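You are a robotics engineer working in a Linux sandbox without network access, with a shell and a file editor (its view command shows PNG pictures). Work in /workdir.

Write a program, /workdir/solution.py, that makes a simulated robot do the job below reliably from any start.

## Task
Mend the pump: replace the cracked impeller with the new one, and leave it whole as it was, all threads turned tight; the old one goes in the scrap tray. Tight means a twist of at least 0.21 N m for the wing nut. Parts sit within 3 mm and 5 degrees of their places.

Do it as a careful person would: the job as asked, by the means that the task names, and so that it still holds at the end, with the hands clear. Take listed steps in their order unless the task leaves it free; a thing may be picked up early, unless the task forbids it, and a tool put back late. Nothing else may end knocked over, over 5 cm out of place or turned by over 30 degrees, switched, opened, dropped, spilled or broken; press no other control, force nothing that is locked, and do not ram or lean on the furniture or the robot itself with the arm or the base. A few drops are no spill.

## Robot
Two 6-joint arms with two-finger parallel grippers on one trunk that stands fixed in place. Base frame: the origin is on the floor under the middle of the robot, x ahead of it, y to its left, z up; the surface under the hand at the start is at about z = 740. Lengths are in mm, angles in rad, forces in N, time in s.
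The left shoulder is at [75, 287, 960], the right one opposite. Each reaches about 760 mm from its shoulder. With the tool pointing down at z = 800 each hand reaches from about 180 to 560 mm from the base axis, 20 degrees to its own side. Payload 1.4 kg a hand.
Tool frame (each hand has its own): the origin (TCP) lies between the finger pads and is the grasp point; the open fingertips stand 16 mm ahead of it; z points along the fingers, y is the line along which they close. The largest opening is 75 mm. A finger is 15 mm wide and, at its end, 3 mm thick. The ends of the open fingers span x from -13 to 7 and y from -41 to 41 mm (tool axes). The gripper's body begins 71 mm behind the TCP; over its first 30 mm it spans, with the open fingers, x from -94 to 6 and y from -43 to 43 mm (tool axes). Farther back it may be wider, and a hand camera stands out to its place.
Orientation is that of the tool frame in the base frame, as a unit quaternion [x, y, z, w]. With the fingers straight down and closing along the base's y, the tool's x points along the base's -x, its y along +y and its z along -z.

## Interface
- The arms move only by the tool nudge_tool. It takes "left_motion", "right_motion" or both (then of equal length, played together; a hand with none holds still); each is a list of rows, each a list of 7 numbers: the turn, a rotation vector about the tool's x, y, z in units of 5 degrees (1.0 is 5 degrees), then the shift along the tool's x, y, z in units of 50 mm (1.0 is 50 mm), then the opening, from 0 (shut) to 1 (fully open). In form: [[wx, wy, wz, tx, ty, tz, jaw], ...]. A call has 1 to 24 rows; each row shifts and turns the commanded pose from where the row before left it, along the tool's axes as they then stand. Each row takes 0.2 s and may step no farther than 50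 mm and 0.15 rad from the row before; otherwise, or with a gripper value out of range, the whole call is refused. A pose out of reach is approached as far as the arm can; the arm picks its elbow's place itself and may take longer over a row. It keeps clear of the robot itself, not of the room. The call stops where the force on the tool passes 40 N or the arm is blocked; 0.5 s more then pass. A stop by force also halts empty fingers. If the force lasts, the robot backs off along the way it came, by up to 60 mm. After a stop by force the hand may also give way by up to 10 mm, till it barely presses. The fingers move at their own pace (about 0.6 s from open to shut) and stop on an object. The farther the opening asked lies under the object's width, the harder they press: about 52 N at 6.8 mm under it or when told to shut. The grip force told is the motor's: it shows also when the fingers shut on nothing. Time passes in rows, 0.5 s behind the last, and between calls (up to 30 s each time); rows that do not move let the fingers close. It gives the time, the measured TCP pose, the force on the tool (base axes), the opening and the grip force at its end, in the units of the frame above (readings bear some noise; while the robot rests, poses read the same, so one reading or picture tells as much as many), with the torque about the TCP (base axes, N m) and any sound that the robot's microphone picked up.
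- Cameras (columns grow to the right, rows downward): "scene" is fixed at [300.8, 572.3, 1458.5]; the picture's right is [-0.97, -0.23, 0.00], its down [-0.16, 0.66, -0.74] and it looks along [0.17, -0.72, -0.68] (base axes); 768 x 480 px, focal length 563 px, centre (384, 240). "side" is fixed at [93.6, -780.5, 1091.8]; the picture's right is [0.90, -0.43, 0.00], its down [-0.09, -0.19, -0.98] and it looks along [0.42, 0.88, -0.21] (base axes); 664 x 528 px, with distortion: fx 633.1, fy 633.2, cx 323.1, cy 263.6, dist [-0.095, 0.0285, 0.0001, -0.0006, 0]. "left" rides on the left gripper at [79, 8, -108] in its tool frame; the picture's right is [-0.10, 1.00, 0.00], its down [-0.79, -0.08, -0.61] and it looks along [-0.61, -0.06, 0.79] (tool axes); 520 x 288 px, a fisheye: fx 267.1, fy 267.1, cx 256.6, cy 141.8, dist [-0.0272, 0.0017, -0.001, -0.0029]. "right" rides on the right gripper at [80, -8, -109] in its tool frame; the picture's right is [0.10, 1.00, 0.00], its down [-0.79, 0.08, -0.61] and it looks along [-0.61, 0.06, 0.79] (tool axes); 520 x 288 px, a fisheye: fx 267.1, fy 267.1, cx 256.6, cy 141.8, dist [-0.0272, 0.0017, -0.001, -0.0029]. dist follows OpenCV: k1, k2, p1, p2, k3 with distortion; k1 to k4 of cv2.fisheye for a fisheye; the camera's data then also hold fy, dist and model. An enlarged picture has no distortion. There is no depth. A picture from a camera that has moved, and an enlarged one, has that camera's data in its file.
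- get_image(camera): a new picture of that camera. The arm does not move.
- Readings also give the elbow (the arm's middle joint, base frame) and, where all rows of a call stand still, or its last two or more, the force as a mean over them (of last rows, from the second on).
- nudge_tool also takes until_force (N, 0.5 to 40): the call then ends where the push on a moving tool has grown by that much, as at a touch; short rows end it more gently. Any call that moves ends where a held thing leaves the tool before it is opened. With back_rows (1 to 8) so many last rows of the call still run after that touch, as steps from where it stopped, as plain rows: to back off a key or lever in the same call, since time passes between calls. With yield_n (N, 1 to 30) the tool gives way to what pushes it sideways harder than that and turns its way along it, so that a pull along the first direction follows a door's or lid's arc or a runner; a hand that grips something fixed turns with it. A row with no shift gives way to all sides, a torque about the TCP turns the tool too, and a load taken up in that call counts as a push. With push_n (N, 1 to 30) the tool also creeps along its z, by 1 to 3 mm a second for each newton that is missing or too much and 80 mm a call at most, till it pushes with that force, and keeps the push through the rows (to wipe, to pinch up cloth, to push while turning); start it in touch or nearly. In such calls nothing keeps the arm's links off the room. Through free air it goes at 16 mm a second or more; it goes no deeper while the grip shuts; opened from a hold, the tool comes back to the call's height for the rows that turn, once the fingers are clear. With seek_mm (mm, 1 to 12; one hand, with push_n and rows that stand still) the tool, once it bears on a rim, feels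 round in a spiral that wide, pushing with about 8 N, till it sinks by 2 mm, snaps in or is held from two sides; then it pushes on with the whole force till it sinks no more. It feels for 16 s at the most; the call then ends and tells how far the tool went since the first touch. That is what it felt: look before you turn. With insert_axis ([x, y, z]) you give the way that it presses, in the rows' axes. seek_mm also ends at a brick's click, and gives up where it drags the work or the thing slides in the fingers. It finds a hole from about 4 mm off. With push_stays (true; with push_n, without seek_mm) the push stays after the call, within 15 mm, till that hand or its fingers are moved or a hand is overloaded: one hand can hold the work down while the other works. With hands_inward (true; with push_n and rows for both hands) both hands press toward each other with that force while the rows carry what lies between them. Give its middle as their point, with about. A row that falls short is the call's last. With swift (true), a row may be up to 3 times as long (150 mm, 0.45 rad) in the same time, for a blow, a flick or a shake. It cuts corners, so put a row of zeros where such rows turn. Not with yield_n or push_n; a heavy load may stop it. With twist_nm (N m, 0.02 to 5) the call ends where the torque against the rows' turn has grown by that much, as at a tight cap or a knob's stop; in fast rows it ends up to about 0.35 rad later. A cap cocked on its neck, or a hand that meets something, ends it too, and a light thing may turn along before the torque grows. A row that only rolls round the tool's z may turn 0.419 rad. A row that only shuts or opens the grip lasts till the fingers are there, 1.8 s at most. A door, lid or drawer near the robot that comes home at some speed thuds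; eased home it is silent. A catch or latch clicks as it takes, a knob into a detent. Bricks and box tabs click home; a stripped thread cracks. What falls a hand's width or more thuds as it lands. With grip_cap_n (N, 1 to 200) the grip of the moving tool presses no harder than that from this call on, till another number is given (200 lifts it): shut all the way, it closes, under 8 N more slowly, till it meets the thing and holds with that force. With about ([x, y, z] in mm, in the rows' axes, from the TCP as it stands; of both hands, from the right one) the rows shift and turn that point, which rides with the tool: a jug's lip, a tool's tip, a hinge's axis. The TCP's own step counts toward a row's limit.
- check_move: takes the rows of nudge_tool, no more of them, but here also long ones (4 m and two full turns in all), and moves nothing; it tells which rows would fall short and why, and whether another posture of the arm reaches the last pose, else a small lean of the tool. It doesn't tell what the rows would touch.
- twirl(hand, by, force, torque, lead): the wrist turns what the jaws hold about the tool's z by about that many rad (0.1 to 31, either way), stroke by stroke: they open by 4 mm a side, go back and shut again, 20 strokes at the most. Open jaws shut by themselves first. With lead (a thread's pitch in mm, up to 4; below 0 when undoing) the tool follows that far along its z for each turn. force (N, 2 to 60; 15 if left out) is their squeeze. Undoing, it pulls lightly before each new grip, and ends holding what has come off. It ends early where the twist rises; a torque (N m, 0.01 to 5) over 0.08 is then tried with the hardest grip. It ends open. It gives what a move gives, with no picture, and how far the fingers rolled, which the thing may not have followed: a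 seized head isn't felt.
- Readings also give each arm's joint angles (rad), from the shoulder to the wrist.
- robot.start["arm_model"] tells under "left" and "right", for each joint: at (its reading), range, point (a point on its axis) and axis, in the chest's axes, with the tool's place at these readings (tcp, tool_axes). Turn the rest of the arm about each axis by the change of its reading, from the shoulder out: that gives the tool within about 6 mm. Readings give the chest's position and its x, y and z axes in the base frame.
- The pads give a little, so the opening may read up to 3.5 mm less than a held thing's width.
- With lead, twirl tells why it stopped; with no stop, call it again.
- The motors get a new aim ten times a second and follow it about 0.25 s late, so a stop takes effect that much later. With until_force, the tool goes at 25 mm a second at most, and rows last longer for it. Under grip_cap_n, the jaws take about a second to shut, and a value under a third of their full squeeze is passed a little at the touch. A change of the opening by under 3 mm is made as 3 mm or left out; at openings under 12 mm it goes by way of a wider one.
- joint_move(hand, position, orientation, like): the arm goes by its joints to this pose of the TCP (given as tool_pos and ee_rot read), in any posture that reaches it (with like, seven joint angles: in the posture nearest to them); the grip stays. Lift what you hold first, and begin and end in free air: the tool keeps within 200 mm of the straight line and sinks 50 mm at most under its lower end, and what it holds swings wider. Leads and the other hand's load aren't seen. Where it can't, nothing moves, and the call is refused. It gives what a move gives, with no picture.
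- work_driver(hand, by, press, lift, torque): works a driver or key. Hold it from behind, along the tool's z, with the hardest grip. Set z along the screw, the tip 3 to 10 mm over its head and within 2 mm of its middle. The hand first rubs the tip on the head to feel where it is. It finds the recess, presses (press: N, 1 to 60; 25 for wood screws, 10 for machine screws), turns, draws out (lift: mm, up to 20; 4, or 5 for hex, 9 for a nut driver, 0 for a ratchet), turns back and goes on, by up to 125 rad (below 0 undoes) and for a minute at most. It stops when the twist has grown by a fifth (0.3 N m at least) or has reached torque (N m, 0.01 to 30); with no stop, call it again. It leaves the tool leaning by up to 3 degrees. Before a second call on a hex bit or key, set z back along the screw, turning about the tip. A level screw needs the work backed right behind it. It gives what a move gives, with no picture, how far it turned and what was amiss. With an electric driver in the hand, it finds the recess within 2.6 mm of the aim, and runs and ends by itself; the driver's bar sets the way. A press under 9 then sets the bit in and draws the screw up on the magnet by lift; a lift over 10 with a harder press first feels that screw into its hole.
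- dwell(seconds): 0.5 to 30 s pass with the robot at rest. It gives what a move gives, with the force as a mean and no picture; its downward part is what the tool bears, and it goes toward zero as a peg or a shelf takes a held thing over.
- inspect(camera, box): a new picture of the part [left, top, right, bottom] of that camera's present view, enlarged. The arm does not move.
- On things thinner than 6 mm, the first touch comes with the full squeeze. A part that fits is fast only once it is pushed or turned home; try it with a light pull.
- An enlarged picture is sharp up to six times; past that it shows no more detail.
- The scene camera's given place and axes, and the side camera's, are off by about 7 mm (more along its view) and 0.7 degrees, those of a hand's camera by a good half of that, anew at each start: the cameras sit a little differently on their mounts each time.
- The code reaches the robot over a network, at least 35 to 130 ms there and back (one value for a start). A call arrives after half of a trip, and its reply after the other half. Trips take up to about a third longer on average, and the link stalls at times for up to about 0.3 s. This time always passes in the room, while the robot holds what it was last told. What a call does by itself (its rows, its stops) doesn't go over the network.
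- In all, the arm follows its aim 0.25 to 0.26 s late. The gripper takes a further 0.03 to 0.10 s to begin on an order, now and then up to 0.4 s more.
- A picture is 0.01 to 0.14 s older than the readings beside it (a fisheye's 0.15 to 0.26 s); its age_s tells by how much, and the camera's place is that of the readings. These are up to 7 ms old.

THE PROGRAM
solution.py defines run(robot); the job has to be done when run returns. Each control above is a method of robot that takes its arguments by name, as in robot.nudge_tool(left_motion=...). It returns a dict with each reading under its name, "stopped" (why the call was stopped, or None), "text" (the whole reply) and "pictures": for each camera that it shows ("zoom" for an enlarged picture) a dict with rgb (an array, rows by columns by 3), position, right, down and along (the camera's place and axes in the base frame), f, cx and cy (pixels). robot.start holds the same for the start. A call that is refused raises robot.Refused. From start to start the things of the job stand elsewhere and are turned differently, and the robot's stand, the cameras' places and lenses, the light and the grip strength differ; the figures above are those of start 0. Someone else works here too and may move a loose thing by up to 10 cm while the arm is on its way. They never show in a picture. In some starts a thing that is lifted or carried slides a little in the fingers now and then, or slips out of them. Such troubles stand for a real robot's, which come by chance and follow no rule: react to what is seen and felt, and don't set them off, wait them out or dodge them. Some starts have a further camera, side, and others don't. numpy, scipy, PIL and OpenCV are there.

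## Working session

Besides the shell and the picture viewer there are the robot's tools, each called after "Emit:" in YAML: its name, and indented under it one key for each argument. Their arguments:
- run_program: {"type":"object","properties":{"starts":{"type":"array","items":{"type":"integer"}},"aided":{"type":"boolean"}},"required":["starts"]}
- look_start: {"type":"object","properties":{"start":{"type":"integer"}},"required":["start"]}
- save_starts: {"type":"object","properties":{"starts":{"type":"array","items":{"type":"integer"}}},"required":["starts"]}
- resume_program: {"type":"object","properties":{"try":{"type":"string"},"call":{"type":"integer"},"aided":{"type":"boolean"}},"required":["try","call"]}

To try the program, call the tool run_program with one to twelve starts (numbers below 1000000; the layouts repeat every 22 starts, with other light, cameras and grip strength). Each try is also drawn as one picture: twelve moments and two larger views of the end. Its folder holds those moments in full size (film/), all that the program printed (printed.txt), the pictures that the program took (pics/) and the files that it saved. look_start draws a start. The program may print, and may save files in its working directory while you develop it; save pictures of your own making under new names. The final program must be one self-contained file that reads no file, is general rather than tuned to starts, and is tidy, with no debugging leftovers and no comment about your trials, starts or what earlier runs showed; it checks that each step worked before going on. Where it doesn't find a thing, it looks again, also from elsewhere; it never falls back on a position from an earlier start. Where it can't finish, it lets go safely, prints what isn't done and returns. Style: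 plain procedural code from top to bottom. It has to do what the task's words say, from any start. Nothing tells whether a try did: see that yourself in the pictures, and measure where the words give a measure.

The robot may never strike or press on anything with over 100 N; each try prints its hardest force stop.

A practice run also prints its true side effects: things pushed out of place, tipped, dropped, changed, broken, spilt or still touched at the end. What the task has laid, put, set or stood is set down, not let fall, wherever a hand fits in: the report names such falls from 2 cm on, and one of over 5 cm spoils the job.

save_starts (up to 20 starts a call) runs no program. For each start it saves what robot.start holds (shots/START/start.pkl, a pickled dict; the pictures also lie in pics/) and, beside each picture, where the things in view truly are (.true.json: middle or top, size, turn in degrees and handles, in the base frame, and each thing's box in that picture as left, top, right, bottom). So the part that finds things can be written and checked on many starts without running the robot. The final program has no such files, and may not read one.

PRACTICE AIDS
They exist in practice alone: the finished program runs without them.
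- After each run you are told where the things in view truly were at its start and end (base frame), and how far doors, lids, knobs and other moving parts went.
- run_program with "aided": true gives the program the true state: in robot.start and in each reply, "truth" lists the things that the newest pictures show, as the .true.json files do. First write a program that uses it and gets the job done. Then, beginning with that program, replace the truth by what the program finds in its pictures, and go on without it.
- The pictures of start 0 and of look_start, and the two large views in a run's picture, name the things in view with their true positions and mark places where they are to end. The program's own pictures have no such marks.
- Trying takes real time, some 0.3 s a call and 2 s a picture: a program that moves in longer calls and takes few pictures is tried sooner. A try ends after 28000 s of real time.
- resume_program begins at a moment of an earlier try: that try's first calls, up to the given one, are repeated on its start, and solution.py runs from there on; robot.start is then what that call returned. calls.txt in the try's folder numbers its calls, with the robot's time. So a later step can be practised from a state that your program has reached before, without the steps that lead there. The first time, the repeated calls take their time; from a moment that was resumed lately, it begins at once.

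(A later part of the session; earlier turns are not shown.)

```bash
cd /workdir; cat src/h_find.py; cat src/e_look.py
```

```text
# ---------------------------------------------------------------- finding

CELL = 3.0
GRID = np.mgrid[-450:451:CELL, -450:451:CELL].transpose(1, 2, 0)
AROUND = ((0, 0), (-110, 0), (110, 0), (0, 210), (0, -210), (-110, 210), (-110, -210), (110, 210), (110, -210))


def ground(places):
    """The height of what a thing would rest on at these places: the mat, the pump's base plate or the tray's floor."""
    heights = np.where((abs(places) < (65, 85)).all(-1), PLATE, MAT)
    if 'tray' in PLACE:
        inside = (abs((places - PLACE['tray'][:2, 3]) @ PLACE['tray'][:2, :2]) < (48, 58)).all(-1)
        heights = np.where(inside, MAT + 4, heights)
    return heights


def hull_of(cells):
    filled = np.uint8(cells)
    if cells.any():
        cv2.fillConvexPoly(filled, cv2.convexHull(cv2.findNonZero(filled)), 1)
    return filled > 0


def plan_view(picture, others):
    """Cell by cell, where a picture shows the bare mat, and where it shows something unknown on the board."""
    heights = ground(GRID) if others else np.full(GRID.shape[:2], MAT)
    points = np.dstack([GRID, heights + 0.5])
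    eye = picture['pose'][:3, 3]
    pixels, shown = in_view(picture, apply(inv(picture['pose']), points))
    shown &= np.linalg.norm(points - eye, axis=2) < 2.2 * (eye[2] - MAT)
    shown[shown] = ~hidden([*others, *picture['hand']], eye, points[shown])
    smooth = shown & (cv2.remap(contrast(picture), pixels.astype(np.float32), None, cv2.INTER_LINEAR) < 0.3)
    plain = ndimage.binary_erosion(smooth & (heights == MAT) & (abs(warmth(picture, pixels)) < 0.6))
    patches, _ = ndimage.label(plain)
    bare = plain & (patches == np.bincount(patches[plain], minlength=1).argmax())
    clear = bare | ndimage.binary_erosion(smooth & (heights > MAT), iterations=2)
    steps = ndimage.morphological_gradient(heights, 3) > 0
    return bare, ndimage.binary_erosion(shown & hull_of(bare | (heights > MAT)), iterations=2) & ~ndimage.binary_dilation(clear) & ~steps


def islands(picture, part, others):
    """The places where a picture shows something about as large as a part on the mat, the clearest first."""
    unknown = plan_view(picture, others)[1].astype(np.float32)
    inner, outer = (cv2.GaussianBlur(unknown, (0, 0), width * part['radius'] / CELL) for width in (0.5, 1.2))
    excess = inner - 0.8 * outer
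    peaks = (excess == cv2.dilate(excess, np.ones((9, 9)))) & (excess > 0.1)
    eye = picture['pose'][:3, 3]
    return (GRID[peaks] + (eye[:2] - GRID[peaks]) * 0.35 * part['height'] / (eye[2] - MAT))[np.argsort(-excess[peaks])][:4]


def recognise(picture, part, poses, slack, others, doubt=1):
    """The best fit of a part within about slack of one of the poses, however turned, and the share of its edges found."""
    rough, fine = np.diag([slack, slack, 2, 0.01, 0.01, 0.17]), np.diag([3, 3, 1, 0.005, 0.005, 0.05]) * doubt
    starts = [hunt(picture, part['solids'], bump(pose, np.radians([0, 0, 0, 0, 0, yaw])), rough, others)
              for pose in poses for yaw in range(0, part['symmetry'], 30)]
    return max((fit([picture], part['solids'], start, fine, others, (6, 4, 3, 3))[:2] for start in starts), key=lambda found: found[1])


def clues(picture, part, others, last):
    """Points near which a picture shows edges that nothing known accounts for: the clearest and those near the last place first."""
    eye, points = picture['pose'][:3, 3], np.dstack([GRID, ground(GRID) + 1])
    pixels, shown = in_view(picture, apply(inv(picture['pose']), points))
    shown[shown] = ~hidden(picture['hand'], eye, points[shown], -3)
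    weights = 1.0 * (shown & ndimage.binary_erosion(hull_of(JOB['bare']), iterations=3))
    weights[shown] = np.where(hidden(others, eye, points[shown]), 0.4, weights[shown])
    strange = np.float32(np.clip((contrast(picture) - 0.15) / 0.25, 0, 1) * ~known_edges(picture, others).any(0))
    strange = cv2.remap(cv2.GaussianBlur(strange, (0, 0), 1.5), pixels.astype(np.float32), None, cv2.INTER_LINEAR)
    heat = cv2.GaussianBlur(strange * weights, (0, 0), 0.5 * part['radius'] / CELL)
    peaks = (heat == ndimage.maximum_filter(heat, int(1.4 * part['radius'] / CELL))) & (heat > 0.03)
    found = []
    for foot, clearness in zip(points[peaks], heat[peaks]):
        sight = np.linspace(foot, eye, 80, endpoint=False)
        point = sight[np.argmin(hidden(others, eye, sight, -0.3 * part['radius']) | (sight[:, 2] < foot[2] + 0.3 * part['radius']))]
        found.append((clearness / (1 + ((point[:2] - last) ** 2).sum() / 130 ** 2), point))
    return [point for _, point in sorted(found, key=lambda clue: -clue[0])[:6]]


def merit_of(picture, solids, pose, others, spacing):
    """Grows with the edges of solids at pose that a picture bears out, and falls with those that it doesn't."""
    _, pixels, normals = model_edges(picture, solids, pose, [*others, *picture['hand']], spacing)
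    if len(pixels) < 12:
        return 0.0
    distances, weights = nearest_edges(picture, pixels, normals, 3)
    return (weights * (abs(distances) < 1.2) - 0.3) @ balance(normals)


def recognise_anyhow(picture, part, point, others):
    """The merits and poses of fits of a part that stands, leans or lies near a point."""
    camera, radius, middle = picture['pose'], part['radius'], at(z=part['height'] / 2)
    solids, sight = placed(part['solids'], inv(middle)), camera[:3, 3] - point
    scale = 28 * np.linalg.norm(sight) / radius / picture['f']
    small = sketch(picture, others, scale)
    steps = radius * np.mgrid[-1:1.01:0.08, -1:1.01:0.08].reshape(2, -1).T @ np.c_[camera[:3, :2].T, np.zeros((2, 3))]
    rotations = [at(yaw=yaw)[:3, :3] for yaw in range(0, part['symmetry'], 10)]
    rotations += [rotation for rotation in Rotation.random(14 * part['symmetry'], random_state=0).as_matrix() if tilt_of(rotation) < part['topples']]
    corners, starts = edge_points(solids, 1), []
    for rotation in rotations:
        sunk = max(ground(point[:2]) - point[2] - (corners @ rotation[2]).min(), 0)
        pose = frame(rotation, point + sight * sunk / sight[2])
        edges = model_edges(small, solids, pose, picture['hand'], 4)
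        if len(edges[0]) > 12:
            marks = (scores(small, edges, point, steps) - 0.1) @ balance(edges[2])
            starts.append((marks.max(), bump(pose, steps[marks.argmax()])))
    spread, fits = np.kron(np.eye(2), camera[:3, :3]) * [0.06 * radius, 0.06 * radius, 10, 0.12, 0.12, 0.12], []
    for _, pose in sorted(starts, key=lambda start: -start[0])[:30]:
        pose = fit([small], solids, hunt(small, solids, pose, spread, others, 300), spread, others, (3, 3, 2))[0]
        pose = fit([picture], solids, pose, spread, others)[0]
        fits.append((merit_of(picture, solids, pose, others, 2 / scale), pose @ inv(middle)))
    return fits


def lookout(hand, place):
    """A picture from where the hand's camera sees a place on the mat well clear of the fingers."""
    ahead = at(*shoulder(hand), 965, heading_to(hand, at(*place)))
    distance = np.linalg.norm(place - shoulder(hand))
    out = np.clip(distance - 110, 230, 410)
    make_way(hand)
    travel(hand, ahead @ at(out) @ pointing(0, np.clip(np.degrees(np.arctan2(distance - out + 100, 300)) - 19, -10, 30)), 75)
    return snap(hand)


def anchor(pose):
    """Move the pump's frame to where the pump was seen."""
    shift = at(*pose[:2, 3], 0, wrap(yaw_of(pose), 180))
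    JOB['stand'] = JOB['stand'] @ shift
    JOB['bare'] = np.zeros(GRID.shape[:2], bool)
    for name in PLACE:
        if not on_pump(name):
            PLACE[name] = inv(shift) @ PLACE[name]


def find_pump(hand):
    """Look for the pump till the hand has its bearings from it."""
    pump = dict(solids=placed(BODY + part_shapes(['cover'] if seated('cover') else []), at(z=-MAT)), radius=95, height=100, symmetry=180)
    for place in AROUND:
        picture = lookout(hand, np.array(place))
        fits = [recognise(picture, pump, [at(*island, MAT)], 26, [], 6) for island in [(0, 0), *islands(picture, pump, [])]]
        pose, share = max(fits, key=lambda found: found[1])
        if share > 0.38:
            if 'bare' not in JOB or ARM[hand]['sightings'] and np.linalg.norm(offset(pose, at(z=MAT))[[0, 1, 5]] * [1, 1, 100]) > 8:
                before = JOB['stand']
                anchor(pose)
                pose = inv(JOB['stand']) @ before @ pose
            pose = at(*pose[:3, 3]) @ at(yaw=wrap(yaw_of(pose), 180))
            if bearings([aim_picture(picture), zoom(hand, apply(pose, [0, 0, 55]), 110)], 8, pose @ at(z=-MAT)):
                return
    raise Trouble('the pump is nowhere to be seen')


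def grounded(picture, name, pose):
    """A pose, slid along the line of sight till the part rests on the ground if it is that near it, and upright if it all but is."""
    pose = at(*pose[:3, 3], yaw_of(pose)) if tilt_of(pose) < 4 else pose
    points = apply(pose, edge_points(PARTS[name]['solids'], 1))
    sight = picture['pose'][:3, 3] - pose[:3, 3]
    over = points[:, 2].min() - ground(points[points[:, 2] < points[:, 2].min() + 1, :2].mean(0))
    return at(*(-sight * over / sight[2])) @ pose if abs(over) < 7 else pose


def plausible(picture, name, pose):
    """Whether a part at pose would rest on something and be clear of all else, and the picture shows its colour there."""
    part, others = PARTS[name], all_but(name)
    middles = apply(pose, [body['middle'] for body in part['solids'] if body['filled']])
    pixels, shown = in_view(picture, apply(inv(picture['pose']), middles))
    shown &= ~hidden([*others, *picture['hand']], picture['pose'][:3, 3], middles)
    apart = all(np.linalg.norm(offset(pose, there)[:3]) > 0.9 * min(part['radius'], PARTS[other]['radius'])
                for other, there in PLACE.items() if other not in (name, 'tray'))
    points = apply(pose, edge_points(part['solids'], 3))
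    rests = clearance(points, others) < 11 and points[:, 2].min() > MAT - 11
    return apart and rests and shown.mean() > 0.4 and part['warmth'][0] < np.median(warmth(picture, pixels[shown])) < part['warmth'][1]


def scan(hand, place, names):
    """Look over the mat round a place: note where it is bare, and where those of the named parts are that are missing."""
    picture = lookout(hand, place)
    bearings([picture], 4)
    for name in names:
        part = PARTS[name]
        for island in [] if name in PLACE else islands(picture, part, all_but(name)):
            close = zoom(hand, [*island, MAT + part['height'] / 2], 1.4 * part['radius'] + 20)
            pose, share = recognise(close, part, [at(*island, ground(island))], 0.25 * part['radius'] + 2, all_but(name))
            if share > part.get('sure', SURE) and plausible(close, name, pose):
                PLACE[name] = grounded(close, name, pose)
                break
    JOB['bare'] |= plan_view(picture, all_but())[0]
    return picture


def comb(picture, name, last):
    """Search all that a hand's picture shows for a loose part, however it lies, and note its place if it is there."""
    part, others, best = PARTS[name], all_but(name), 6.5
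    for point in clues(picture, part, others, last):
        close = zoom(picture['of'], point, 1.9 * part['radius'] + 14)
        for merit, pose in recognise_anyhow(close, part, point, others):
            if merit > best and tilt_of(pose) < part['topples'] + 3 and plausible(close, name, pose):
                best, PLACE[name] = merit, grounded(close, name, pose)
        if best > 13:
            break


def find_on_pump(hand, name):
    """Tells whether a part is on its shaft or studs, and notes how it sits there."""
    part = PARTS[name]
    poses = [at(z=rise) @ part['seat'] for rise in part['stops']]
    pose, share = recognise(look(hand, name, poses[len(poses) // 2]), part, poses, 1.5, all_but(name))
    if share > SURE:
        PLACE[name] = pose
    return share > SURE


def find(name):
    """Look for a part from ever more places round where it was last seen."""
    last = PLACE.pop(name, np.eye(4))[:2, 3]
    for step in AROUND:
        place = np.clip(last + step, (-130, -330), (130, 330))
        hand = nearest_hand(place)
        picture = scan(hand, place, ['tray'])
        if name != 'tray':
            comb(picture, name, last)
            if on_pump(name) or name not in PLACE and np.hypot(*place) < 100:
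                find_on_pump(hand, name)
        if name in PLACE:
            return
    raise Trouble('the %s is nowhere to be seen' % name)


def survey():
    """Take bearings with both hands, map the mat and find the new impeller and the tray."""
    for hand in HANDS:
        find_pump(hand)
        own_side = JOB['stand'][:2, :2].T @ [0, SIDE[hand] * 200]
        for place in (np.zeros(2), own_side):
            scan(hand, place, ['tray', 'new impeller'])
    for name in ('tray', 'new impeller'):
        if name not in PLACE:
            find(name)

# ---------------------------------------------------------------- looking

SURE = 0.45  # the share of a thing's edges that must be found in a picture
FAINT = 0.34  # the same for a shiny nut that mirrors the mat


def aim_picture(picture):
    """Give a hand's picture the camera's pose and the hand's shapes, by the present error model."""
    hand = picture['of']
    tool = tool_pose(hand, picture['q'])
    picture['pose'] = tool @ ARM[hand]['mount']
    picture['hand'] = placed(hand_shapes(picture['gap']), tool)
    return picture


def snap(hand, window=None):
    arm = ARM[hand]
    if window is None:
        picture = dict(JOB['robot'].get_image(camera=hand)['pictures'][hand], blur=0.8)
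    else:
        picture = dict(JOB['robot'].inspect(camera=hand, box=[int(edge) for edge in window])['pictures']['zoom'], blur=1.0)
    q = refined(hand, arm['q'], camera_frame(picture) @ inv(arm['told_mount']))
    picture.update(of=hand, q=q, gap=arm['gap'])
    return aim_picture(picture)


def zoom(hand, point, radius):
    """An enlarged picture of what lies within radius of a point."""
    lens = JOB['robot'].start['pictures'][hand]
    seen = apply(inv(tool_pose(hand) @ ARM[hand]['mount']), point)
    half = int(np.clip(lens['f'] * radius / np.linalg.norm(seen), 35, 130))
    column, row = np.clip(project(lens, seen), half, np.array(lens['rgb'].shape[1::-1]) - half).astype(int)
    return snap(hand, [column - half, row - half, column + half, row + half])


def calibrate(hand):
    """Find where the hand's camera truly sits, from the dark fingers' outlines at three openings."""
    arm = ARM[hand]
    move(hand, inv(JOB['stand']) @ at(330, SIDE[hand] * 250, 900) @ pointing(0, 0))
    pictures = []
    for gap, window in ((15, (200, 50, 320, 170)), (38, (200, 50, 320, 170)), (75, (170, 20, 350, 200))):
        jaws(hand, gap, 5)
        pictures.append(snap(hand, window))
    shift = np.eye(4)
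    for reach in (40, 30, 20, 12, 8, 6, 4, 3, 3):
        found = []
        for picture in pictures:
            picture['pose'] = arm['told_mount']
            shapes, eye = placed(finger_shapes(picture['gap']), shift), picture['pose'][:3, 3]
            points, pixels, normals = model_edges(picture, shapes, np.eye(4), [], 4)
            before, after = (hidden(shapes, eye, apply(picture['pose'], 400 * rays_of(picture, pixels + s * normals)), 0) for s in (-1.5, 1.5))
            keep = (before != after) & (apply(inv(shift), points)[:, 2] > -33)
            points, pixels, normals = points[keep], pixels[keep], (normals * np.where(before, 1, -1)[:, None])[keep]
            found.append((edge_rates(picture, points, pixels, normals, eye), *nearest_edges(picture, pixels, normals, reach, True)))
        rates, distances, weights = (np.concatenate(column) for column in zip(*found))
        step, _ = robust_step(rates, distances, weights, reach, np.diag([3.0 ** -2] * 3 + [0.005 ** -2] * 3), offset(shift @ at(*eye), at(*eye)))
        shift = bump(at(*eye), step) @ inv(at(*eye)) @ shift
    arm['mount'] = inv(shift) @ arm['told_mount']
    move(hand, at(z=70) @ tool_pose(hand))


def held_pose(hand):
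    return tool_pose(hand) @ ARM[hand]['grasp']


def held_shapes(hand):
    """The held part in its own frame, as far as the fingers squash it."""
    arm = ARM[hand]
    across = arm['grasp'][1, :3]
    return placed(PARTS[arm['holds']]['solids'], frame(np.eye(3) - arm['squash'] * np.outer(across, across)))


def part_shapes(names):
    return [body for name in names if name in PLACE for body in placed(PARTS[name]['solids'], PLACE[name])] + \
        [body for hand in HANDS if ARM[hand]['holds'] in names for body in placed(held_shapes(hand), held_pose(hand))]


def all_but(*names):
    return BODY + part_shapes([name for name in PARTS if name not in names])


def seated(name, within=3.0):
    """Whether a part is known to be at its place on the pump."""
    return name in PLACE and np.linalg.norm(offset(PLACE[name], PARTS[name]['seat'])[:3]) < within and tilt_of(PLACE[name]) < 4


def over_seat(name, pose, margin=0.0):
    """Whether a part at pose is down on its shaft or studs, or within margin of touching them."""
    return 'seat' in PARTS[name] and np.linalg.norm(offset(pose, PARTS[name]['seat'])[:2]) < 8 and pose[2, 3] < PARTS[name]['meets'] + margin


def on_pump(name):
    return name in PLACE and over_seat(name, PLACE[name], 3)


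def standing(name):
    """Whether a part stands upright on the mat, the base plate or the tray's floor."""
    return tilt_of(PLACE[name]) < 8 and PLACE[name][2, 3] < PLATE + 8


def bearings(pictures, doubt, guess=np.eye(4)):
    """Fit the pump to a hand's pictures and learn from it where the tool truly is. Tells whether that worked."""
    hand, q = pictures[0]['of'], pictures[0]['q']
    pivot, fixed = at(z=SEAT), ['cover'] if seated('cover', 1.5) else []
    shapes, others = placed(BODY + part_shapes(fixed), inv(pivot)), part_shapes([name for name in PARTS if name not in fixed])
    spread = np.diag([1, 1, 1, 0.005, 0.005, 0.005]) * doubt
    pose = hunt(pictures[0], shapes, guess @ pivot, spread, others, int(400 * doubt))
    pose, share, _ = fit(pictures[:1], shapes, pose, 2.5 * spread, others, (5, 4, 3), guess @ pivot)
    if share < SURE:
        return False
    pose, _, covariance = fit(pictures, shapes, pose, 2.5 * spread, others, (8, 6, 4, 3), guess @ pivot)
    tool = pivot @ inv(pose) @ tool_pose(hand, q)
    carry = lever(tool[:3, 3] - pivot[:3, 3])
    learn(hand, q, tool, carry @ covariance @ carry.T)
    for picture in pictures:
        aim_picture(picture)
    return True


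def look(hand, name, pose):
    """An enlarged picture of a part at pose, after taking bearings from the pump."""
    part = PARTS[name]
    pictures = [snap(hand), zoom(hand, apply(pose, [0, 0, part['height'] / 2]), 1.1 * part['radius'] + 14)]
    if not bearings(pictures, 2.5) and np.hypot(*pose[:2, 3]) < 80 and not bearings(pictures, 8):
        raise Trouble('the pump is not where it was')
    return pictures[1]


def match(picture, solids, pose, spread, others):
    """The pose near the expected one at which solids fit the picture best, and the share of their edges found."""
    fits = [fit([picture], solids, start, spread, others, expected=pose) for start in (pose, hunt(picture, solids, pose, spread, others, 1500))]
    return max(fits, key=lambda found: found[1])[:2]


def spot(hand, name, spread=(3, 3, 1.5, 0.01, 0.01, 0.1)):
    """Look at a part where it is thought to be and correct its place. Tells whether it is there."""
    picture = look(hand, name, PLACE[name])
    pose, share = match(picture, PARTS[name]['solids'], PLACE[name], np.diag(spread), all_but(name))
    there = share > (FAINT if name in NUTS and not on_pump(name) else SURE)
    if there:
        PLACE[name] = pose
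    return there


def examine(hand):
    """Measure how the held part sits in the fingers. Tells whether that worked."""
    arm = ARM[hand]
    name = arm['holds']
    picture = look(hand, name, held_pose(hand))
    tool, others = tool_pose(hand, picture['q']), all_but(name)
    expected = tool @ arm['grasp']
    axes = lever(expected[:3, 3] - tool[:3, 3]) @ np.kron(np.eye(2), tool[:3, :3])
    for slid in (1, 3):
        spread, found = axes @ np.diag([2 * slid, 0.7, 2 * slid, 0.02, 0.06 * slid, 0.04]), []
        for arm['squash'] in (arm['squash'], *PARTS[name]['squashes']):
            found.append((*match(picture, held_shapes(hand), expected, spread, others), arm['squash']))
            if found[0][1] > 0.6:
                break
        pose, share, arm['squash'] = max(found, key=lambda fitted: fitted[1])
        if share > 0.9 * SURE:
            arm['grasp'] = inv(tool) @ pose
            return True
    return False
```

```bash
cd /workdir; cat src/f_plan.py src/g_handle.py src/d_parts.py
```

```text
# ---------------------------------------------------------------- planning

OVER_ALL = 870.0  # a height that clears the whole pump
GRIPPER = np.vstack([np.mgrid[-94:7:20, -43:44:17.2, -101:-70:30].reshape(3, -1).T,  # its body, its camera and the wrist
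                     np.mgrid[40:101:15, -28:29:14, -128:-87:20].reshape(3, -1).T, *(ring(75, z, -56, count=20) for z in (-135, -170, -205))])


def grip_on(name, heading, lean):
    """The tool's pose in the frame of an upright part."""
    return at(z=PARTS[name]['grip_at']) @ pointing(heading, lean) @ at(2, 0, -7)


def opening_for(name):
    return PARTS[name]['gaps'][1] + 12


def raised(pose, height):
    return at(z=max(height - pose[2, 3], 0)) @ pose


def posture(hand, tool):
    """The joint angles for a tool pose with the elbow up, or None."""
    heading = heading_to(hand, tool)
    roll = wrap(yaw_of(tool) - heading)
    swivel, wrist = SIDE[hand] * np.radians([-heading - yaw_of(JOB['stand']), roll])
    return joints_for(hand, tool, np.array([swivel, 0.7, 1.2, 1.0, 1.57, wrist])) if abs(roll) < 135 else None


def clearance(points, solids):
    """How far the points stay from the mat and from the solids, up to 30 mm."""
    least = min(points[:, 2].min() - MAT, 30)
    for body in solids:
        near = points[((points - body['middle']) ** 2).sum(1) < (body['radius'] + 30) ** 2]
        if len(near) and body['filled']:
            least = min(least, (near @ body['planes'][:, :3].T + body['planes'][:, 3]).max(1).min())
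    return least


def ease(hand, tool, name, obstacles):
    """How well a hand can work on a part at this tool pose and lift it from there; below 0 it can't."""
    free = min(room(hand, posture(hand, tool)), 0.3)
    if free > 0:
        free = min(free, room(hand, posture(hand, raised(tool, OVER_ALL + PARTS[name]['height'] + 10))))
    if free > 0:
        fingers = apply(tool, edge_points(finger_shapes(opening_for(name)), 4))
        fingers = np.vstack([fingers + [0, 0, rise] for rise in (0, 20, 40)])
        free = min(free, (clearance(fingers, obstacles) + 2) / 10, (clearance(apply(tool, GRIPPER), obstacles) - 10) / 60)
    return free - 0.06


def best_way(name, targets):
    """The hand and the grip with which a part is best taken and brought to one of the targets, or None."""
    obstacles, ways = all_but(name), []
    leans = PARTS[name]['fitting_leans'] if over_seat(name, targets[0]) else LEANS
    for hand, heading, lean in product(HANDS, PARTS[name]['headings'], leans):
        grip = grip_on(name, heading, lean)
        first = ease(hand, PLACE[name] @ grip, name, obstacles) if tilt_of(PLACE[name]) < 25 else -1
        both = min(first, max(ease(hand, target @ grip, name, obstacles) for target in targets)) if first > 0 else first
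        if both > 0:
            twist = abs(wrap(yaw_of(PLACE[name] @ grip) - heading_to(hand, PLACE[name])))
            ways.append((both - 0.005 * abs(lean - 15) - 0.0003 * twist, hand, grip))
    return max(ways, key=lambda way: way[0])[1:] if ways else None


def rescue_way(name):
    """A hand and a grip for a part that lies, leans or stands hard by something, as much from its top as can be, or None."""
    part, obstacles, own = PARTS[name], all_but(name), part_shapes([name])
    points, grips = np.r_[GRIPPER, edge_points(finger_shapes(part['gaps'][1] + 6), 8)], []
    for heading, askew, slant, lower, back in product(part['headings'], (0, -12, 12, -24, 24), range(-104, 105, 8), (0, 3, 6), (7, 10, 13)):
        grip = at(z=part['grip_at'] - lower) @ pointing(heading + askew, slant) @ at(2, 0, -back)
        _, sideways, upward = PLACE[name][2, :3] @ grip[:3, :3]
        if upward < -0.64:
            grips.append((max(abs(slant), 20) + abs(askew) * (name in NUTS) + 3 * back + 2 * abs(lower - 3) + 40 * abs(sideways), grip))
    grips = [grip for _, grip in sorted(grips, key=lambda entry: entry[0])]
    for wanted, grip, hand in product((0.06, 0.0), grips, HANDS):
        tool = PLACE[name] @ grip
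        if clearance(apply(tool, points), own) > -1 and ease(hand, tool, name, obstacles) > wanted:
            return hand, grip
    return None


def alike(name, pose):
    """The poses in which a part is as good as at pose."""
    return [pose @ at(yaw=yaw) for yaw in range(0, 360, PARTS[name]['symmetry'])]


def best_target(hand, targets):
    """The one of the targets to which the hand brings what it holds most easily."""
    name, grip = ARM[hand]['holds'], inv(ARM[hand]['grasp'])
    obstacles = all_but(name)
    eases = [ease(hand, target @ grip, name, obstacles) for target in targets]
    if max(eases) < -0.02:
        raise Trouble('the %s cannot be brought there as it is held' % name)
    turns = [abs(wrap(yaw_of(target) - yaw_of(held_pose(hand)))) for target in targets]
    return targets[np.argmax(np.array(eases) - 0.0001 * np.array(turns))]


def travel(hand, goal, gap=None):
    """Go up, across and down to goal, no higher than the things on the way call for."""
    arm, start = ARM[hand], tool_pose(hand)
    first, last = (heading_to(hand, pose) + wrap(yaw_of(pose) - heading_to(hand, pose)) for pose in (start, goal))
    middle = bump(start, np.r_[(goal[:3, 3] - start[:3, 3]) / 2, 0, 0, np.radians(last - first) / 2])
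    points = np.r_[GRIPPER, edge_points(finger_shapes(max(arm['gap'], gap or 0)), 3)]
    if arm['holds']:
        points = np.r_[points, apply(arm['grasp'], edge_points(held_shapes(hand), 1)[::3])]
    obstacles = all_but(arm['holds'])
    for height in np.arange(min(start[2, 3], goal[2, 3]), 1000, 8):
        corners = [raised(pose, height) for pose in (start, middle, goal)]
        across = [corners[0], *line(*corners[:2]), *line(*corners[1:])]
        if all(apply(pose, points)[:, 2].min() > MAT + 48 and clearance(apply(pose, points), obstacles) > 14 for pose in across):
            break
    if follow(hand, line(start, corners[0], 20) + across):
        raise Trouble('something is in the %s hand\'s way' % hand)
    settle(hand)
    move(hand, goal, gap)


def rest(hand):
    """Take a hand up and back to its own side."""
    goal = inv(JOB['stand']) @ at(260, SIDE[hand] * 370, 990) @ pointing(0, 0)
    if np.linalg.norm(offset(goal, tool_pose(hand))[:3]) > 60:
        travel(hand, goal)


def make_way(hand):
    rest(other_than(hand))


def nearest_hand(place):
    return min(HANDS, key=lambda hand: np.linalg.norm(place[:2] - shoulder(hand)))


def other_than(hand):
    return HANDS[1 - HANDS.index(hand)]


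# ---------------------------------------------------------------- handling

GENTLE = 6  # N: a squeeze that leaves the bore of a rubber part round enough for its shaft


def grip_point(name):
    return np.array([0, 0, PARTS[name]['grip_at']])


def pinch(hand, name):
    """Shut the fingers on a part and check that it is between them."""
    narrow, wide = PARTS[name]['gaps']
    jaws(hand, 0, 1, grip_cap_n=200)
    if not narrow < ARM[hand]['gap'] < wide:
        jaws(hand, 0, 4)
    if not narrow < ARM[hand]['gap'] < wide:
        raise Trouble('the fingers did not close on the %s' % name)


def hold(hand, name):
    """Note that a pinched part now goes with the hand."""
    grasp = inv(tool_pose(hand)) @ PLACE.pop(name)
    grasp[1, 3] -= apply(grasp, grip_point(name))[1]
    ARM[hand].update(holds=name, grasp=grasp, squash=0.0, load=PARTS[name]['weight'])


def let_go(hand):
    """Ease off, open the fingers and lift the hand clear of the part."""
    arm = ARM[hand]
    arm['load'] = 0.0
    play(hand, [aim_for(hand, arm['q'])] * 3)
    jaws(hand, opening_for(release(hand)), 1)
    move(hand, at(z=40) @ tool_pose(hand), stride=12)


def reach_for(hand, name, grip):
    """Bring the open fingers round a part, with looks at it from ever closer by."""
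    make_way(hand)
    travel(hand, at(z=55) @ PLACE[name] @ grip, opening_for(name))
    for height in (24, 10):
        if not (spot(hand, name) if standing(name) or seated(name) else spot(hand, name, (3, 3, 3, 0.05, 0.05, 0.08))):
            raise Trouble('the %s is not where it was' % name)
        move(hand, at(z=height) @ PLACE[name] @ grip, stride=8)
    for _ in range(5):
        move(hand, PLACE[name] @ grip, stride=4)
        if abs(offset(PLACE[name] @ grip, tool_pose(hand))[:3]).max() < 1.7:
            break


def carry_to(hand, pose, stride=25.0):
    move(hand, pose @ inv(ARM[hand]['grasp']), stride=stride)


def bear_to(hand, poses, press=0.0):
    """Lead the held part through poses at which it may be in touch with something."""
    return follow(hand, [pose @ inv(ARM[hand]['grasp']) for pose in poses], press=press)


def height_of(hand):
    return held_pose(hand)[2, 3]


def set_down(hand, pose):
    """Lower the held part till it stands at pose, and let go of it."""
    carry_to(hand, at(z=14) @ pose, 10)
    bear_to(hand, line(held_pose(hand), at(z=-7) @ pose, 4))
    if height_of(hand) > pose[2, 3] + 4:
        bear_to(hand, [at(z=-2) @ pose], 3)
    if height_of(hand) > pose[2, 3] + 5:
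        raise Trouble('something is in the way of the %s' % ARM[hand]['holds'])
    let_go(hand)


def push_on(hand, seat, most):
    """Push the held part down as far as it goes, with a slight wiggle and no more force than it takes."""
    part = PARTS[ARM[hand]['holds']]
    force = 2
    while force <= most:
        before = height_of(hand)
        below = raised(seat, before - 4)
        wiggle = [at(np.cos(a), np.sin(a)) @ below @ at(yaw=part['wiggle'] * np.sin(a)) for a in np.arange(6) * np.pi / 3]
        if bear_to(hand, (wiggle if before > part['meets'] - 4 and force < 12 else []) + [below], force):
            return
        went = before - height_of(hand)
        if went < 3 and height_of(hand) < seat[2, 3] - 0.15 * force:
            most = min(most, force + 4 * (force < 26))
        force += 4 if went < 3 else -2 if went > 10 and force > 2 else 0
    bear_to(hand, [raised(seat, height_of(hand) + 0.25 * most - 2)] * 2, 1)


def miss_of(hand, meeting):
    """How far the held part is off its shaft or studs, seen from above. While it rests on them its height is known."""
    foot, eye = held_pose(hand)[:3, 3], (tool_pose(hand) @ ARM[hand]['mount'])[:3, 3]
    if abs(foot[2] - meeting[2, 3]) < 2.5:
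        foot = foot + (foot - eye) * np.clip(meeting[2, 3] - foot[2], -1, 1.5) / (foot[2] - eye[2])
    return foot[:2] - meeting[:2, 3]


def enter(hand, seat):
    """Put the held part on its shaft or studs: touch down, see how far off it is, and touch down nearer."""
    arm, name = ARM[hand], ARM[hand]['holds']
    part = PARTS[name]
    meeting, rubber = raised(seat, part['meets']), len(part['squashes']) > 0
    travel(hand, at(z=28) @ meeting @ inv(arm['grasp']))
    if rubber:
        jaws(hand, 0, 5, grip_cap_n=GENTLE)
    if not examine(hand):
        raise Trouble('the %s does not sit in the fingers as it should' % name)
    carry_to(hand, at(z=18) @ meeting, 5)
    shift = np.zeros(2)
    for aside in [(0, 0)] * 5 + [*ring(1.5, 0, count=6)[:, :2]] + [(0, 0)] * 3:
        carry_to(hand, at(z=9) @ meeting, 5)
        bear_to(hand, [at(*(shift + aside), z) @ meeting for z in np.linspace(7, -7, 7)])
        if not examine(hand):
            raise Trouble('the %s does not sit in the fingers as it should' % name)
        miss = miss_of(hand, meeting) - aside
        if np.linalg.norm(miss) < 2.2 or height_of(hand) < meeting[2, 3] - 4:
            push_on(hand, at(*aside) @ seat, 6)
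            if rubber and height_of(hand) < meeting[2, 3] - 3:
                jaws(hand, 0, 3, grip_cap_n=200)
                push_on(hand, at(*aside) @ seat, part['push'])
            if height_of(hand) < meeting[2, 3] - 5:
                return
        shift -= 0.8 * miss
    raise Trouble('the %s does not go on' % name)


def pull_off(hand):
    """Draw the held part straight up off its shaft or studs, with no more force than it takes. Tells whether it came."""
    part = PARTS[ARM[hand]['holds']]
    seat = at(*part['seat'][:3, 3], yaw_of(held_pose(hand)))
    force = 2
    while height_of(hand) < part['meets'] + 2 + 0.3 * force:
        before = height_of(hand)
        if force > part['pull'] or bear_to(hand, [raised(seat, before + rise) for rise in (3, 6)], -force):
            bear_to(hand, [raised(seat, height_of(hand) - 0.25 * force)] * 2)
            return False
        went = height_of(hand) - before
        force += 3 if went < 3 else -2 if went > 8 and force > 2 else 0
    return True

# ---------------------------------------------------------------- the parts, in mm

MAT, PLATE, SEAT = 752.0, 761.0, 832.0  # heights of the board's mat, the pump's base plate and the housing's top


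def pipe(sign, *sections):
    return solid(*(ring(radius, sign * x, count=24)[:, [2, 0, 1]] + [0, 0, 815] for radius, x in sections))


def pump_body():
    parts = [solid(box(65, 85, MAT, PLATE)), solid(ring(39.8, PLATE), ring(39.8, 767.2)),
             solid(ring(21, 767.2), ring(21, 794.2)), solid(ring(38, 794.2), ring(38, SEAT)),
             mark(35.5, SEAT), mark(33.25, SEAT), mark(31.1, SEAT),
             solid(*(ring(radius, z, count=6, phase=np.pi / 2) for radius, z in ((5.83, 826), (5.83, 834.3), (4.65, 836.2))))]
    for s in (-1, 1):
        parts += [pipe(s, (12.76, 30), (12.76, 47.2)), pipe(s, (9.8, 47.2), (9.8, 53.2)), pipe(s, (10.9, 53.2), (9.16, 67.4)),
                  solid(*(box(x, 0, 822.6, SEAT, y=s * y) for x, y in ((14.9, 34), (8.9, 61.9), (4, 67)))),
                  solid(*(ring(radius, z, 0, s * 58, 16) for radius, z in ((2.95, SEAT), (2.95, 848.4), (2, 850.3))))]
        parts += [solid(*(ring(4.6, z, s * 23.4, t * 23.4, 6) for z in (767.2, 772.4))) for t in (-1, 1)]
    return parts


def finger_shapes(gap):
    tip = [[x, y, 16] for x in (-6.4, 4.95) for y in (0, 2.95)] + [[4.81, y, 14] for y in (0, 3.37)]
    knee = [[4.99, 0.25, -10.94], [4.99, 7.71, -10.94], [-29.4, 0.25, -10.94], [-29.4, 2, -10.94]]
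    root = [[5.28, 2.16, -35], [5.28, 17.54, -35], [-42.9, 2.16, -35], [-42.9, 4, -35]]
    return [solid((np.array(corners) + [0, gap / 2, 0]) * [1, s, 1]) for s in (-1, 1) for corners in (tip + knee, knee + root)]


def hand_shapes(gap):
    """Somewhat more than the gripper hides from its own camera."""
    tip, knee, root = box(7, 3.5, 17.5, 17.5, -0.5, 1.5), box(19, 5.5, -11, -11, -12, 4), box(52, 18, -60, -60, -42, 16)
    return [solid((np.r_[a, b] + [0, gap / 2, 0]) * [1, s, 1]) for s in (-1, 1) for a, b in ((tip, knee), (knee, root))] + \
        [solid(box(52, 60, -130, -55, -42))]


def mark(radius, z, y=0, count=32, phase=0):
    """The rim of a hole or of a flat ring."""
    return solid(ring(radius, z - 0.1, 0, y, count, phase), ring(radius, z + 0.05, 0, y, count, phase), filled=False)


def impeller():
    vane = [solid(box(1.75, 6.5, 0, 29.1, y=19.5)), solid(ring(2.7, 0, 0, 25.9, 12), ring(2.7, 29.1, 0, 25.9, 12))]
    return [solid(ring(14.15, 0, count=24), ring(14.15, 29.1, count=24)), mark(6, 44, count=6, phase=np.pi / 2),
            solid(ring(10, 29.1, count=24), ring(10, 43.6, count=24), ring(9.55, 44, count=24)),
            *(body for k in range(6) for body in placed(vane, at(yaw=60 * k)))]


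def tray():
    walls = [solid(box(*half, 0, 25, *(s * np.array(place))), outlined=False) for s in (-1, 1) for half, place in (((1, 54), (48, 0)), ((44, 1), (0, 58)))]
    corners = [ring(8, z, a * 41.8, b * 51.8, 12) for z in (0.6, 24.4) for a in (-1, 1) for b in (-1, 1)]
    return walls + [solid(box(44, 54, 0, 4), outlined=False), solid(*corners, creased=False, filled=False)]


BODY = pump_body()
LEANS = (15, 5, 25, 35)  # of the tool; at about 15 degrees a push passes through the wrist and does not cock the part
WING = ((5.2, 2.1), (14.25, 7.45), (16, 12.8), (16, 19.15), (13.1, 21), (9.05, 19.1), (5.2, 8.6))

# A part's frame has its origin in the middle of its foot. symmetry: the turn after which it looks the same.
# It is gripped at the height grip_at, from one of the headings; the opening then lies within gaps.
# On the pump, it touches shaft or studs at the height meets, and may be turned to and fro by wiggle to find them.
NUT = dict(solids=[solid(ring(7.55, 0, count=24), ring(7.55, 10.1, count=24)), mark(4.4, 10.1),
                   *(solid(*(box(1.8, 0, z, z, y=s * y) for y, z in WING)) for s in (-1, 1))],
           radius=17, height=21, symmetry=180, weight=0.1, grip_at=15.5, headings=(0, 180), gaps=(28, 34),
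           warmth=(-0.4, 0.6), squashes=(), meets=850.3, wiggle=0, push=6, pull=8, stops=(0, 3, 6, 14), rests_at=6, topples=122, fitting_leans=LEANS)
COVER = dict(solids=[solid(*(ring(radius, z, 0, y) for z in (0, 4) for radius, y in ((38, 0), (9.86, 58), (9.86, -58)))),
                     solid(ring(15.37, 4), ring(15.37, 20.8), ring(13.2, 23)), mark(3.8, 4, 58), mark(3.8, 4, -58)],
             radius=68, height=23, symmetry=180, weight=2.7, grip_at=16, headings=range(0, 360, 30), gaps=(27, 33),
             warmth=(-0.1, 9), squashes=(), meets=850.3, wiggle=1, push=6, pull=30, stops=(0, 6, 12, 18), rests_at=0, topples=102, fitting_leans=LEANS)
IMPELLER = dict(solids=impeller(), radius=29, height=44, symmetry=60, weight=0.7, grip_at=43, headings=range(30, 390, 60),
                gaps=(9, 20), squashes=np.arange(0, 0.41, 0.02), meets=836.2, wiggle=3, push=34,
                pull=36, stops=(0, 7, 14, 21, 28, 34), rests_at=0, topples=112, fitting_leans=(15, 9))
NUTS = ('left nut', 'right nut')
PARTS = {'left nut': dict(NUT, seat=at(0, 58, 836)), 'right nut': dict(NUT, seat=at(0, -58, 836)),
         'cover': dict(COVER, seat=at(z=SEAT)), 'old impeller': dict(IMPELLER, seat=at(z=802), warmth=(-0.1, 0.8)),
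         'new impeller': dict(IMPELLER, seat=at(z=802), warmth=(-9, -0.1)),
         'tray': dict(solids=tray(), radius=78, height=25, symmetry=180, warmth=(0.6, 9), sure=0.6)}
```

```bash
cd /workdir; cat src/a_geo.py src/b_arm.py; cat build.sh; cat dev/sub.py; ls dev
```

```text
from contextlib import suppress
from itertools import product

import cv2
import numpy as np
from scipy import ndimage
from scipy.spatial import ConvexHull
from scipy.spatial.transform import Rotation

# ---------------------------------------------------------------- frames


def turn(vector):
    return cv2.Rodrigues(np.array(vector, float))[0]


def frame(rotation=np.eye(3), place=(0, 0, 0)):
    pose = np.eye(4)
    pose[:3, :3], pose[:3, 3] = rotation, place
    return pose


def at(x=0, y=0, z=0, yaw=0):
    return frame(turn([0, 0, np.radians(yaw)]), (x, y, z))


def inv(pose):
    return frame(pose[:3, :3].T, -pose[:3, :3].T @ pose[:3, 3])


def apply(pose, points):
    return np.asarray(points) @ pose[:3, :3].T + pose[:3, 3]


def bump(pose, step):
    """Shift a pose and turn it about its own origin, both in the outer axes."""
    return frame(turn(step[3:]) @ pose[:3, :3], pose[:3, 3] + step[:3])


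def offset(goal, pose):
    """The step with which bump takes pose to goal."""
    return np.r_[goal[:3, 3] - pose[:3, 3], Rotation.from_matrix(goal[:3, :3] @ pose[:3, :3].T).as_rotvec()]


def line(start, goal, stride=30.0, swing=0.12):
    """Evenly spaced poses on the straight way, without the start."""
    step = offset(goal, start)
    count = int(np.ceil(max(np.linalg.norm(step[:3]) / stride, np.linalg.norm(step[3:]) / swing, 1e-6)))
    return [bump(start, step * (i + 1) / count) for i in range(count)]


def pointing(yaw, lean):
    """Tool axes: fingers down, leaning toward the heading yaw, closing across it (degrees)."""
    return at(yaw=yaw) @ frame(turn([0, -np.radians(lean), 0]) @ np.diag([-1.0, 1, -1]))


def yaw_of(pose):
    return np.degrees(np.arctan2(-pose[0, 1], pose[1, 1]))


def tilt_of(pose):
    return np.degrees(np.arccos(np.clip(pose[2, 2], -1, 1)))


def wrap(angle, period=360):
    return (angle + period / 2) % period - period / 2


def lever(arm):
    """Maps a step of one point of a body to the step of the point that lies arm farther on."""
    matrix = np.eye(6)
    matrix[:3, 3:] = np.cross(np.eye(3), arm).T
    return matrix


# ---------------------------------------------------------------- arms

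HANDS = ('left', 'right')
SIDE = {'left': 1, 'right': -1}
JOINTS = [0, 1, 3, 4, 5, 6]
FRICTION = np.array([4.5, 15, 7, 6, 7, 5]) / 1000  # how far each joint trails its aim, rad
STIFFNESS = np.array([80, 80, 80, 40, 12, 10]) * 1000  # N mm per rad
STRETCHED = 0.3  # the elbow's reading with the arm all but straight
ARM = {}
JOB = {}
PLACE = {}  # where each loose part is, in the pump's frame; a held one is left out


class Trouble(Exception):
    """A step did not work out."""


def forward(hand, q):
    """Tool pose as the motors read it, in the base frame, and its Jacobian."""
    arm = ARM[hand]
    rotation, shift = JOB['chest'][:3, :3], JOB['chest'][:3, 3]
    axes, points = [], []
    for axis, point, angle in zip(arm['axes'], arm['points'], q - arm['zero']):
        axes.append(rotation @ axis)
        points.append(rotation @ point + shift)
        rotation = rotation @ turn(axis * angle)
        shift = points[-1] - rotation @ point
    pose = frame(rotation, shift) @ arm['tool']
    return pose, np.r_[np.cross(axes, pose[:3, 3] - points).T, np.array(axes).T]


def inverse(hand, goal, q):
    """Joint angles near q at which the motors read goal, or None."""
    for _ in range(25):
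        pose, jacobian = forward(hand, q)
        change = np.linalg.lstsq(jacobian, offset(goal, pose), rcond=None)[0]
        q = q + change * min(1, 0.4 / max(abs(change).max(), 1e-9))
        if abs(change).max() < 1e-4:
            return q
    return None


# What parts the true tool pose from its reading: joint offsets, the stand and the tool's seat.
SPREAD = np.r_[[0.035] * 6, [12] * 3, [0.04] * 3, [2] * 3, [0.005] * 3]
LOCAL_SPREAD, LOCAL_RANGE = 0.004, 0.45
PLAY, PLAY_RANGE = 0.002, 0.25  # what holds for the newest sighting alone


def influence(pose, jacobian):
    return np.c_[jacobian, lever(pose[:3, 3] - [450, 0, 850]), np.kron(np.eye(2), pose[:3, :3])]


def error_at(hand, q):
    """Step from the read to the true tool pose, as learnt from the pictures so far."""
    arm = ARM[hand]
    if not arm['sightings']:
        return np.zeros(6)
    pose, jacobian = forward(hand, q)
    near = np.exp(-0.5 * ((arm['seen_at'] - q) ** 2).sum(1) / LOCAL_RANGE ** 2)
    fresh = np.exp(-0.5 * ((arm['seen_at'][-1] - q) ** 2).sum() / PLAY_RANGE ** 2) * (PLAY / LOCAL_SPREAD) ** 2
    return influence(pose, jacobian) @ arm['overall'] + jacobian @ (near @ arm['local'] + fresh * arm['local'][-1])


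def learn(hand, q, true_pose, noise):
    """Add a sighting of the true tool pose to the arm's error model, a Gaussian process."""
    arm = ARM[hand]
    pose, jacobian = forward(hand, q)
    axes = np.kron(np.eye(2), JOB['stand'][:3, :3])
    noise = axes @ noise @ axes.T + jacobian @ jacobian.T * PLAY ** 2
    arm['sightings'].append((q, offset(JOB['stand'] @ true_pose, pose), influence(pose, jacobian), noise))
    angles, errors, effects, noises = (np.array(column) for column in zip(*arm['sightings']))
    effect = effects.reshape(-1, len(SPREAD))
    near = np.exp(-0.5 * ((angles[:, None] - angles) ** 2).sum(2) / LOCAL_RANGE ** 2)
    kernel = effect * SPREAD ** 2 @ effect.T + LOCAL_SPREAD ** 2 * np.kron(near, np.ones((6, 6))) * (effect[:, :6] @ effect[:, :6].T)
    for i, block in enumerate(noises):
        kernel[6 * i:6 * i + 6, 6 * i:6 * i + 6] += block
    weights = np.linalg.solve(kernel, errors.ravel())
    arm['seen_at'] = angles
    arm['overall'] = SPREAD ** 2 * (effect.T @ weights)
    arm['local'] = LOCAL_SPREAD ** 2 * np.einsum('nij,ni->nj', effects[:, :, :6], weights.reshape(-1, 6))


def tool_pose(hand, q=None):
    """True tool pose in the pump's frame."""
    q = ARM[hand]['q'] if q is None else q
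    return inv(JOB['stand']) @ bump(forward(hand, q)[0], error_at(hand, q))


def joints_for(hand, goal, q=None):
    """Joint angles that truly bring the tool to goal (pump's frame), or None."""
    q = ARM[hand]['q'] if q is None else q
    for _ in range(3):
        q = inverse(hand, bump(JOB['stand'] @ goal, -error_at(hand, q)), q)
        if q is None:
            return None
    return q


def room(hand, q):
    """How far the joints are from their ends and the elbow from being stretched, rad."""
    if q is None:
        return -1.0
    low, high = ARM[hand]['range'].T
    return min((q - low).min(), (high - q).min(), 0.6 * (q[2] - STRETCHED))


def refined(hand, q, pose):
    """Joint angles as they were read, corrected by a pose that was read more finely."""
    better = inverse(hand, pose, q)
    return q if better is None or abs(better - q).max() > 0.1 else better


def note(reply):
    for hand in HANDS:
        arm = ARM[hand]
        q = np.array(reply[hand + '_joint angles'])[JOINTS]
        arm['q'] = refined(hand, q, frame(forward(hand, q)[0][:3, :3], reply[hand + '_tool_pos']))
        arm['gap'], arm['grip'] = reply[hand + '_finger_gap'], reply[hand + '_grip_force']
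        axes = JOB['stand'][:3, :3].T
        arm['force'], arm['torque'] = axes @ reply[hand + '_contact_force'], axes @ reply[hand + '_wrist_torque']
    return reply['stopped']


def camera_frame(picture):
    axes = np.array([picture['right'], picture['down'], picture['along']]).T
    return frame(Rotation.from_matrix(axes).as_matrix(), picture['position'])


def set_up(robot):
    start = robot.start
    JOB.clear()
    JOB.update(robot=robot, stand=at(430), chest=frame(np.array(start['chest axes']).T, start['chest position']))
    for hand in HANDS:
        model = start['arm_model'][hand]
        axes = np.array(model['axis'])[JOINTS]
        ARM[hand] = dict(axes=axes / np.linalg.norm(axes, axis=1)[:, None], points=np.array(model['point'])[JOINTS],
                         zero=np.array(model['at'])[JOINTS], range=np.array(model['range'])[JOINTS],
                         tool=frame(Rotation.from_matrix(np.array(model['tool_axes']).T).as_matrix(), model['tcp']),
                         sightings=[], jaw=1.0, holds=None, load=0.0, trim=np.zeros(6), adrift=False)
    note(start)
    for hand in HANDS:
        arm = ARM[hand]
        arm['aim'] = forward(hand, arm['q'])[0]
        arm['told_mount'] = inv(arm['aim']) @ camera_frame(start['pictures'][hand])
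        arm['mount'] = arm['told_mount']


def play(hand, aims, gap=None, **options):
    """Send the arm through aims (poses as the motors read them). Tells why it was stopped, if so."""
    arm = ARM[hand]
    if gap is not None:
        arm['jaw'] = float(np.clip(gap / 75, 0, 1))
    poses = [arm['aim']]
    for aim in aims:
        poses += line(poses[-1], aim, *((135, 0.435) if options.get('swift') else (45, 0.145)))
    for first in range(0, len(poses) - 1, 24):
        part = poses[first:first + 25]
        steps = [offset(inv(a) @ b, np.eye(4)).round(8) for a, b in zip(part, part[1:])]
        rows = [[*(np.degrees(step[3:]) / 5).tolist(), *(step[:3] / 50).tolist(), arm['jaw']] for step in steps]
        stopped = note(JOB['robot'].nudge_tool(**{hand + '_motion': rows}, **options))
        arm['aim'] = part[-1]
        if stopped:
            arm.update(aim=aim_for(hand, arm['q']), adrift=True)
        if arm['holds'] and arm['gap'] < 2:
            raise Trouble('the %s slipped out of the fingers' % release(hand))
        if stopped:
            return stopped
    return None


def release(hand):
    """Note that the held part stays behind. Gives its name."""
    arm = ARM[hand]
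    name = arm['holds']
    PLACE[name] = tool_pose(hand) @ arm['grasp']
    arm.update(holds=None, load=0.0)
    return name


def settle(hand):
    """After a stop the aim is known only roughly: in free air, give the arm a new one outright."""
    arm = ARM[hand]
    if arm['adrift']:
        aim, like = aim_for(hand, arm['q']), np.insert(arm['q'], 2, 0)
        with suppress(JOB['robot'].Refused):
            note(JOB['robot'].joint_move(hand=hand, position=aim[:3, 3].tolist(), like=like.tolist(),
                                         orientation=Rotation.from_matrix(aim[:3, :3]).as_quat().tolist()))
            arm.update(aim=aim, adrift=False)


def aim_for(hand, q, press=0.0, drag=0):
    """The aim that holds the joints at q while the tool bears its load and presses down by press (N)."""
    lift = ARM[hand]['load'] - press
    return bump(forward(hand, q + lift * forward(hand, q)[1][2] / STIFFNESS + drag * FRICTION)[0], ARM[hand]['trim'])


def lead(hand, angles, press=0.0):
    """Aims that run ahead of a way through the joint angles by what friction holds back, and rest at its end."""
    aims, last, drag = [], ARM[hand]['q'], np.zeros(6)
    for q in angles:
        drag = np.clip(drag + (q - last) / (0.35 * FRICTION), -1, 1)
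        aims.append(aim_for(hand, q, press, drag))
        last = q
    return aims + [aims[-1], aim_for(hand, last, press)]


def shoulder(hand):
    return apply(inv(JOB['stand']) @ JOB['chest'], ARM[hand]['points'][0])[:2]


def heading_to(hand, pose):
    """The heading from a hand's shoulder to a pose."""
    x, y = pose[:2, 3] - shoulder(hand)
    return np.degrees(np.arctan2(y, x))


def trace(hand, poses):
    """Joint angles along the poses. Where the arm is too short for one, the tool leans outward as far as it takes."""
    angles = [ARM[hand]['q']]
    for pose in poses:
        axis = at(yaw=heading_to(hand, pose))[:3, 1]
        ways = (joints_for(hand, bump(pose, np.r_[0, 0, 0, -np.radians(lean) * axis]), angles[-1]) for lean in np.arange(0, 25, 0.7))
        q = next((q for q in ways if room(hand, q) > 0.06), None)
        if q is None:
            raise Trouble('a pose is out of the %s hand\'s reach' % hand)
        angles.append(q)
    return angles[1:]


def follow(hand, poses, gap=None, press=0.0, **options):
    """Move the tool through true poses in the pump's frame."""
    return play(hand, lead(hand, trace(hand, poses), press), gap, **options)


def move(hand, goal, gap=None, stride=25.0):
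    """Go straight to a pose in free air, and learn from the miss how to trim the aims."""
    arm = ARM[hand]
    angles = trace(hand, line(tool_pose(hand), goal, stride))
    if play(hand, lead(hand, angles), gap):
        raise Trouble('something is in the %s hand\'s way' % hand)
    miss = offset(forward(hand, angles[-1])[0], forward(hand, arm['q'])[0])
    arm['trim'] = arm['trim'] + 0.5 * miss / max(np.linalg.norm(miss[:3]) / 10, 1)


def jaws(hand, gap, rows=4, **options):
    return play(hand, [ARM[hand]['aim']] * rows, gap, **options)

#!/bin/bash
# usage: build.sh experiment.py
cd /workdir; cat src/[a-x]_*.py dev/harness.py "$@" > solution.py; python3 -m py_compile solution.py
def sub(path, a, b):
    path='/workdir/'+path
    s=open(path).read(); assert s.count(a)==1,(path,a,s.count(a)); open(path,'w').write(s.replace(a,b))
def subdef(path, name, text):
    import re
    path='/workdir/'+path
    s=open(path).read(); m=re.search(r'^def '+name+r'\(.*?(?=^\S|\Z)',s,re.S|re.M); assert m,(path,name)
    tail=s[m.end():]; open(path,'w').write(s[:m.start()]+text.strip('\n')+('\n\n\n' if tail else '\n')+tail if text else s[:m.start()]+tail)
common.py
common_x.py
drop.py
e1.py
e10.py
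e11.py
e12.py
e13.py
e14.py
e2.py
e3.py
e4.py
e5.py
e6.py
e7.py
e8.py
e9.py
ed1.py
ed10.py
ed11.py
ed12.py
ed13.py
ed2.py
ed3.py
ed4.py
ed5.py
ed6.py
ed7.py
ed8.py
ed9.py
f1.py
f2.py
f3.py
g1.py
g1fix.py
g2.py
g3.py
g4.py
geo0.py
h1.py
h2.py
h3.py
h4.py
h5.py
h6.py
h7.py
h8.py
h9.py
harness.py
k1.py
kin0.py
kv.py
lg.sh
lr.sh
m1.py
m2.py
m3.py
m4.py
mock.py
mounts.pkl
new_clues.py
new_find.py
o1.py
p1.py
r1.py
r2.py
s1.py
shape.pkl
shapefit.py
sub.py
t1.py
t10.py
t11.py
t12.py
t2.py
t3.py
t4.py
t5.py
t6.py
t7.py
t8.py
t9.py
v1.py
v2.py
v3.py
v4.py
v5.py
v6.py
v7.py
v8.py
v9.py
views.pkl
vis0.py
x_base.py
x_short.py
x_survey.py
```

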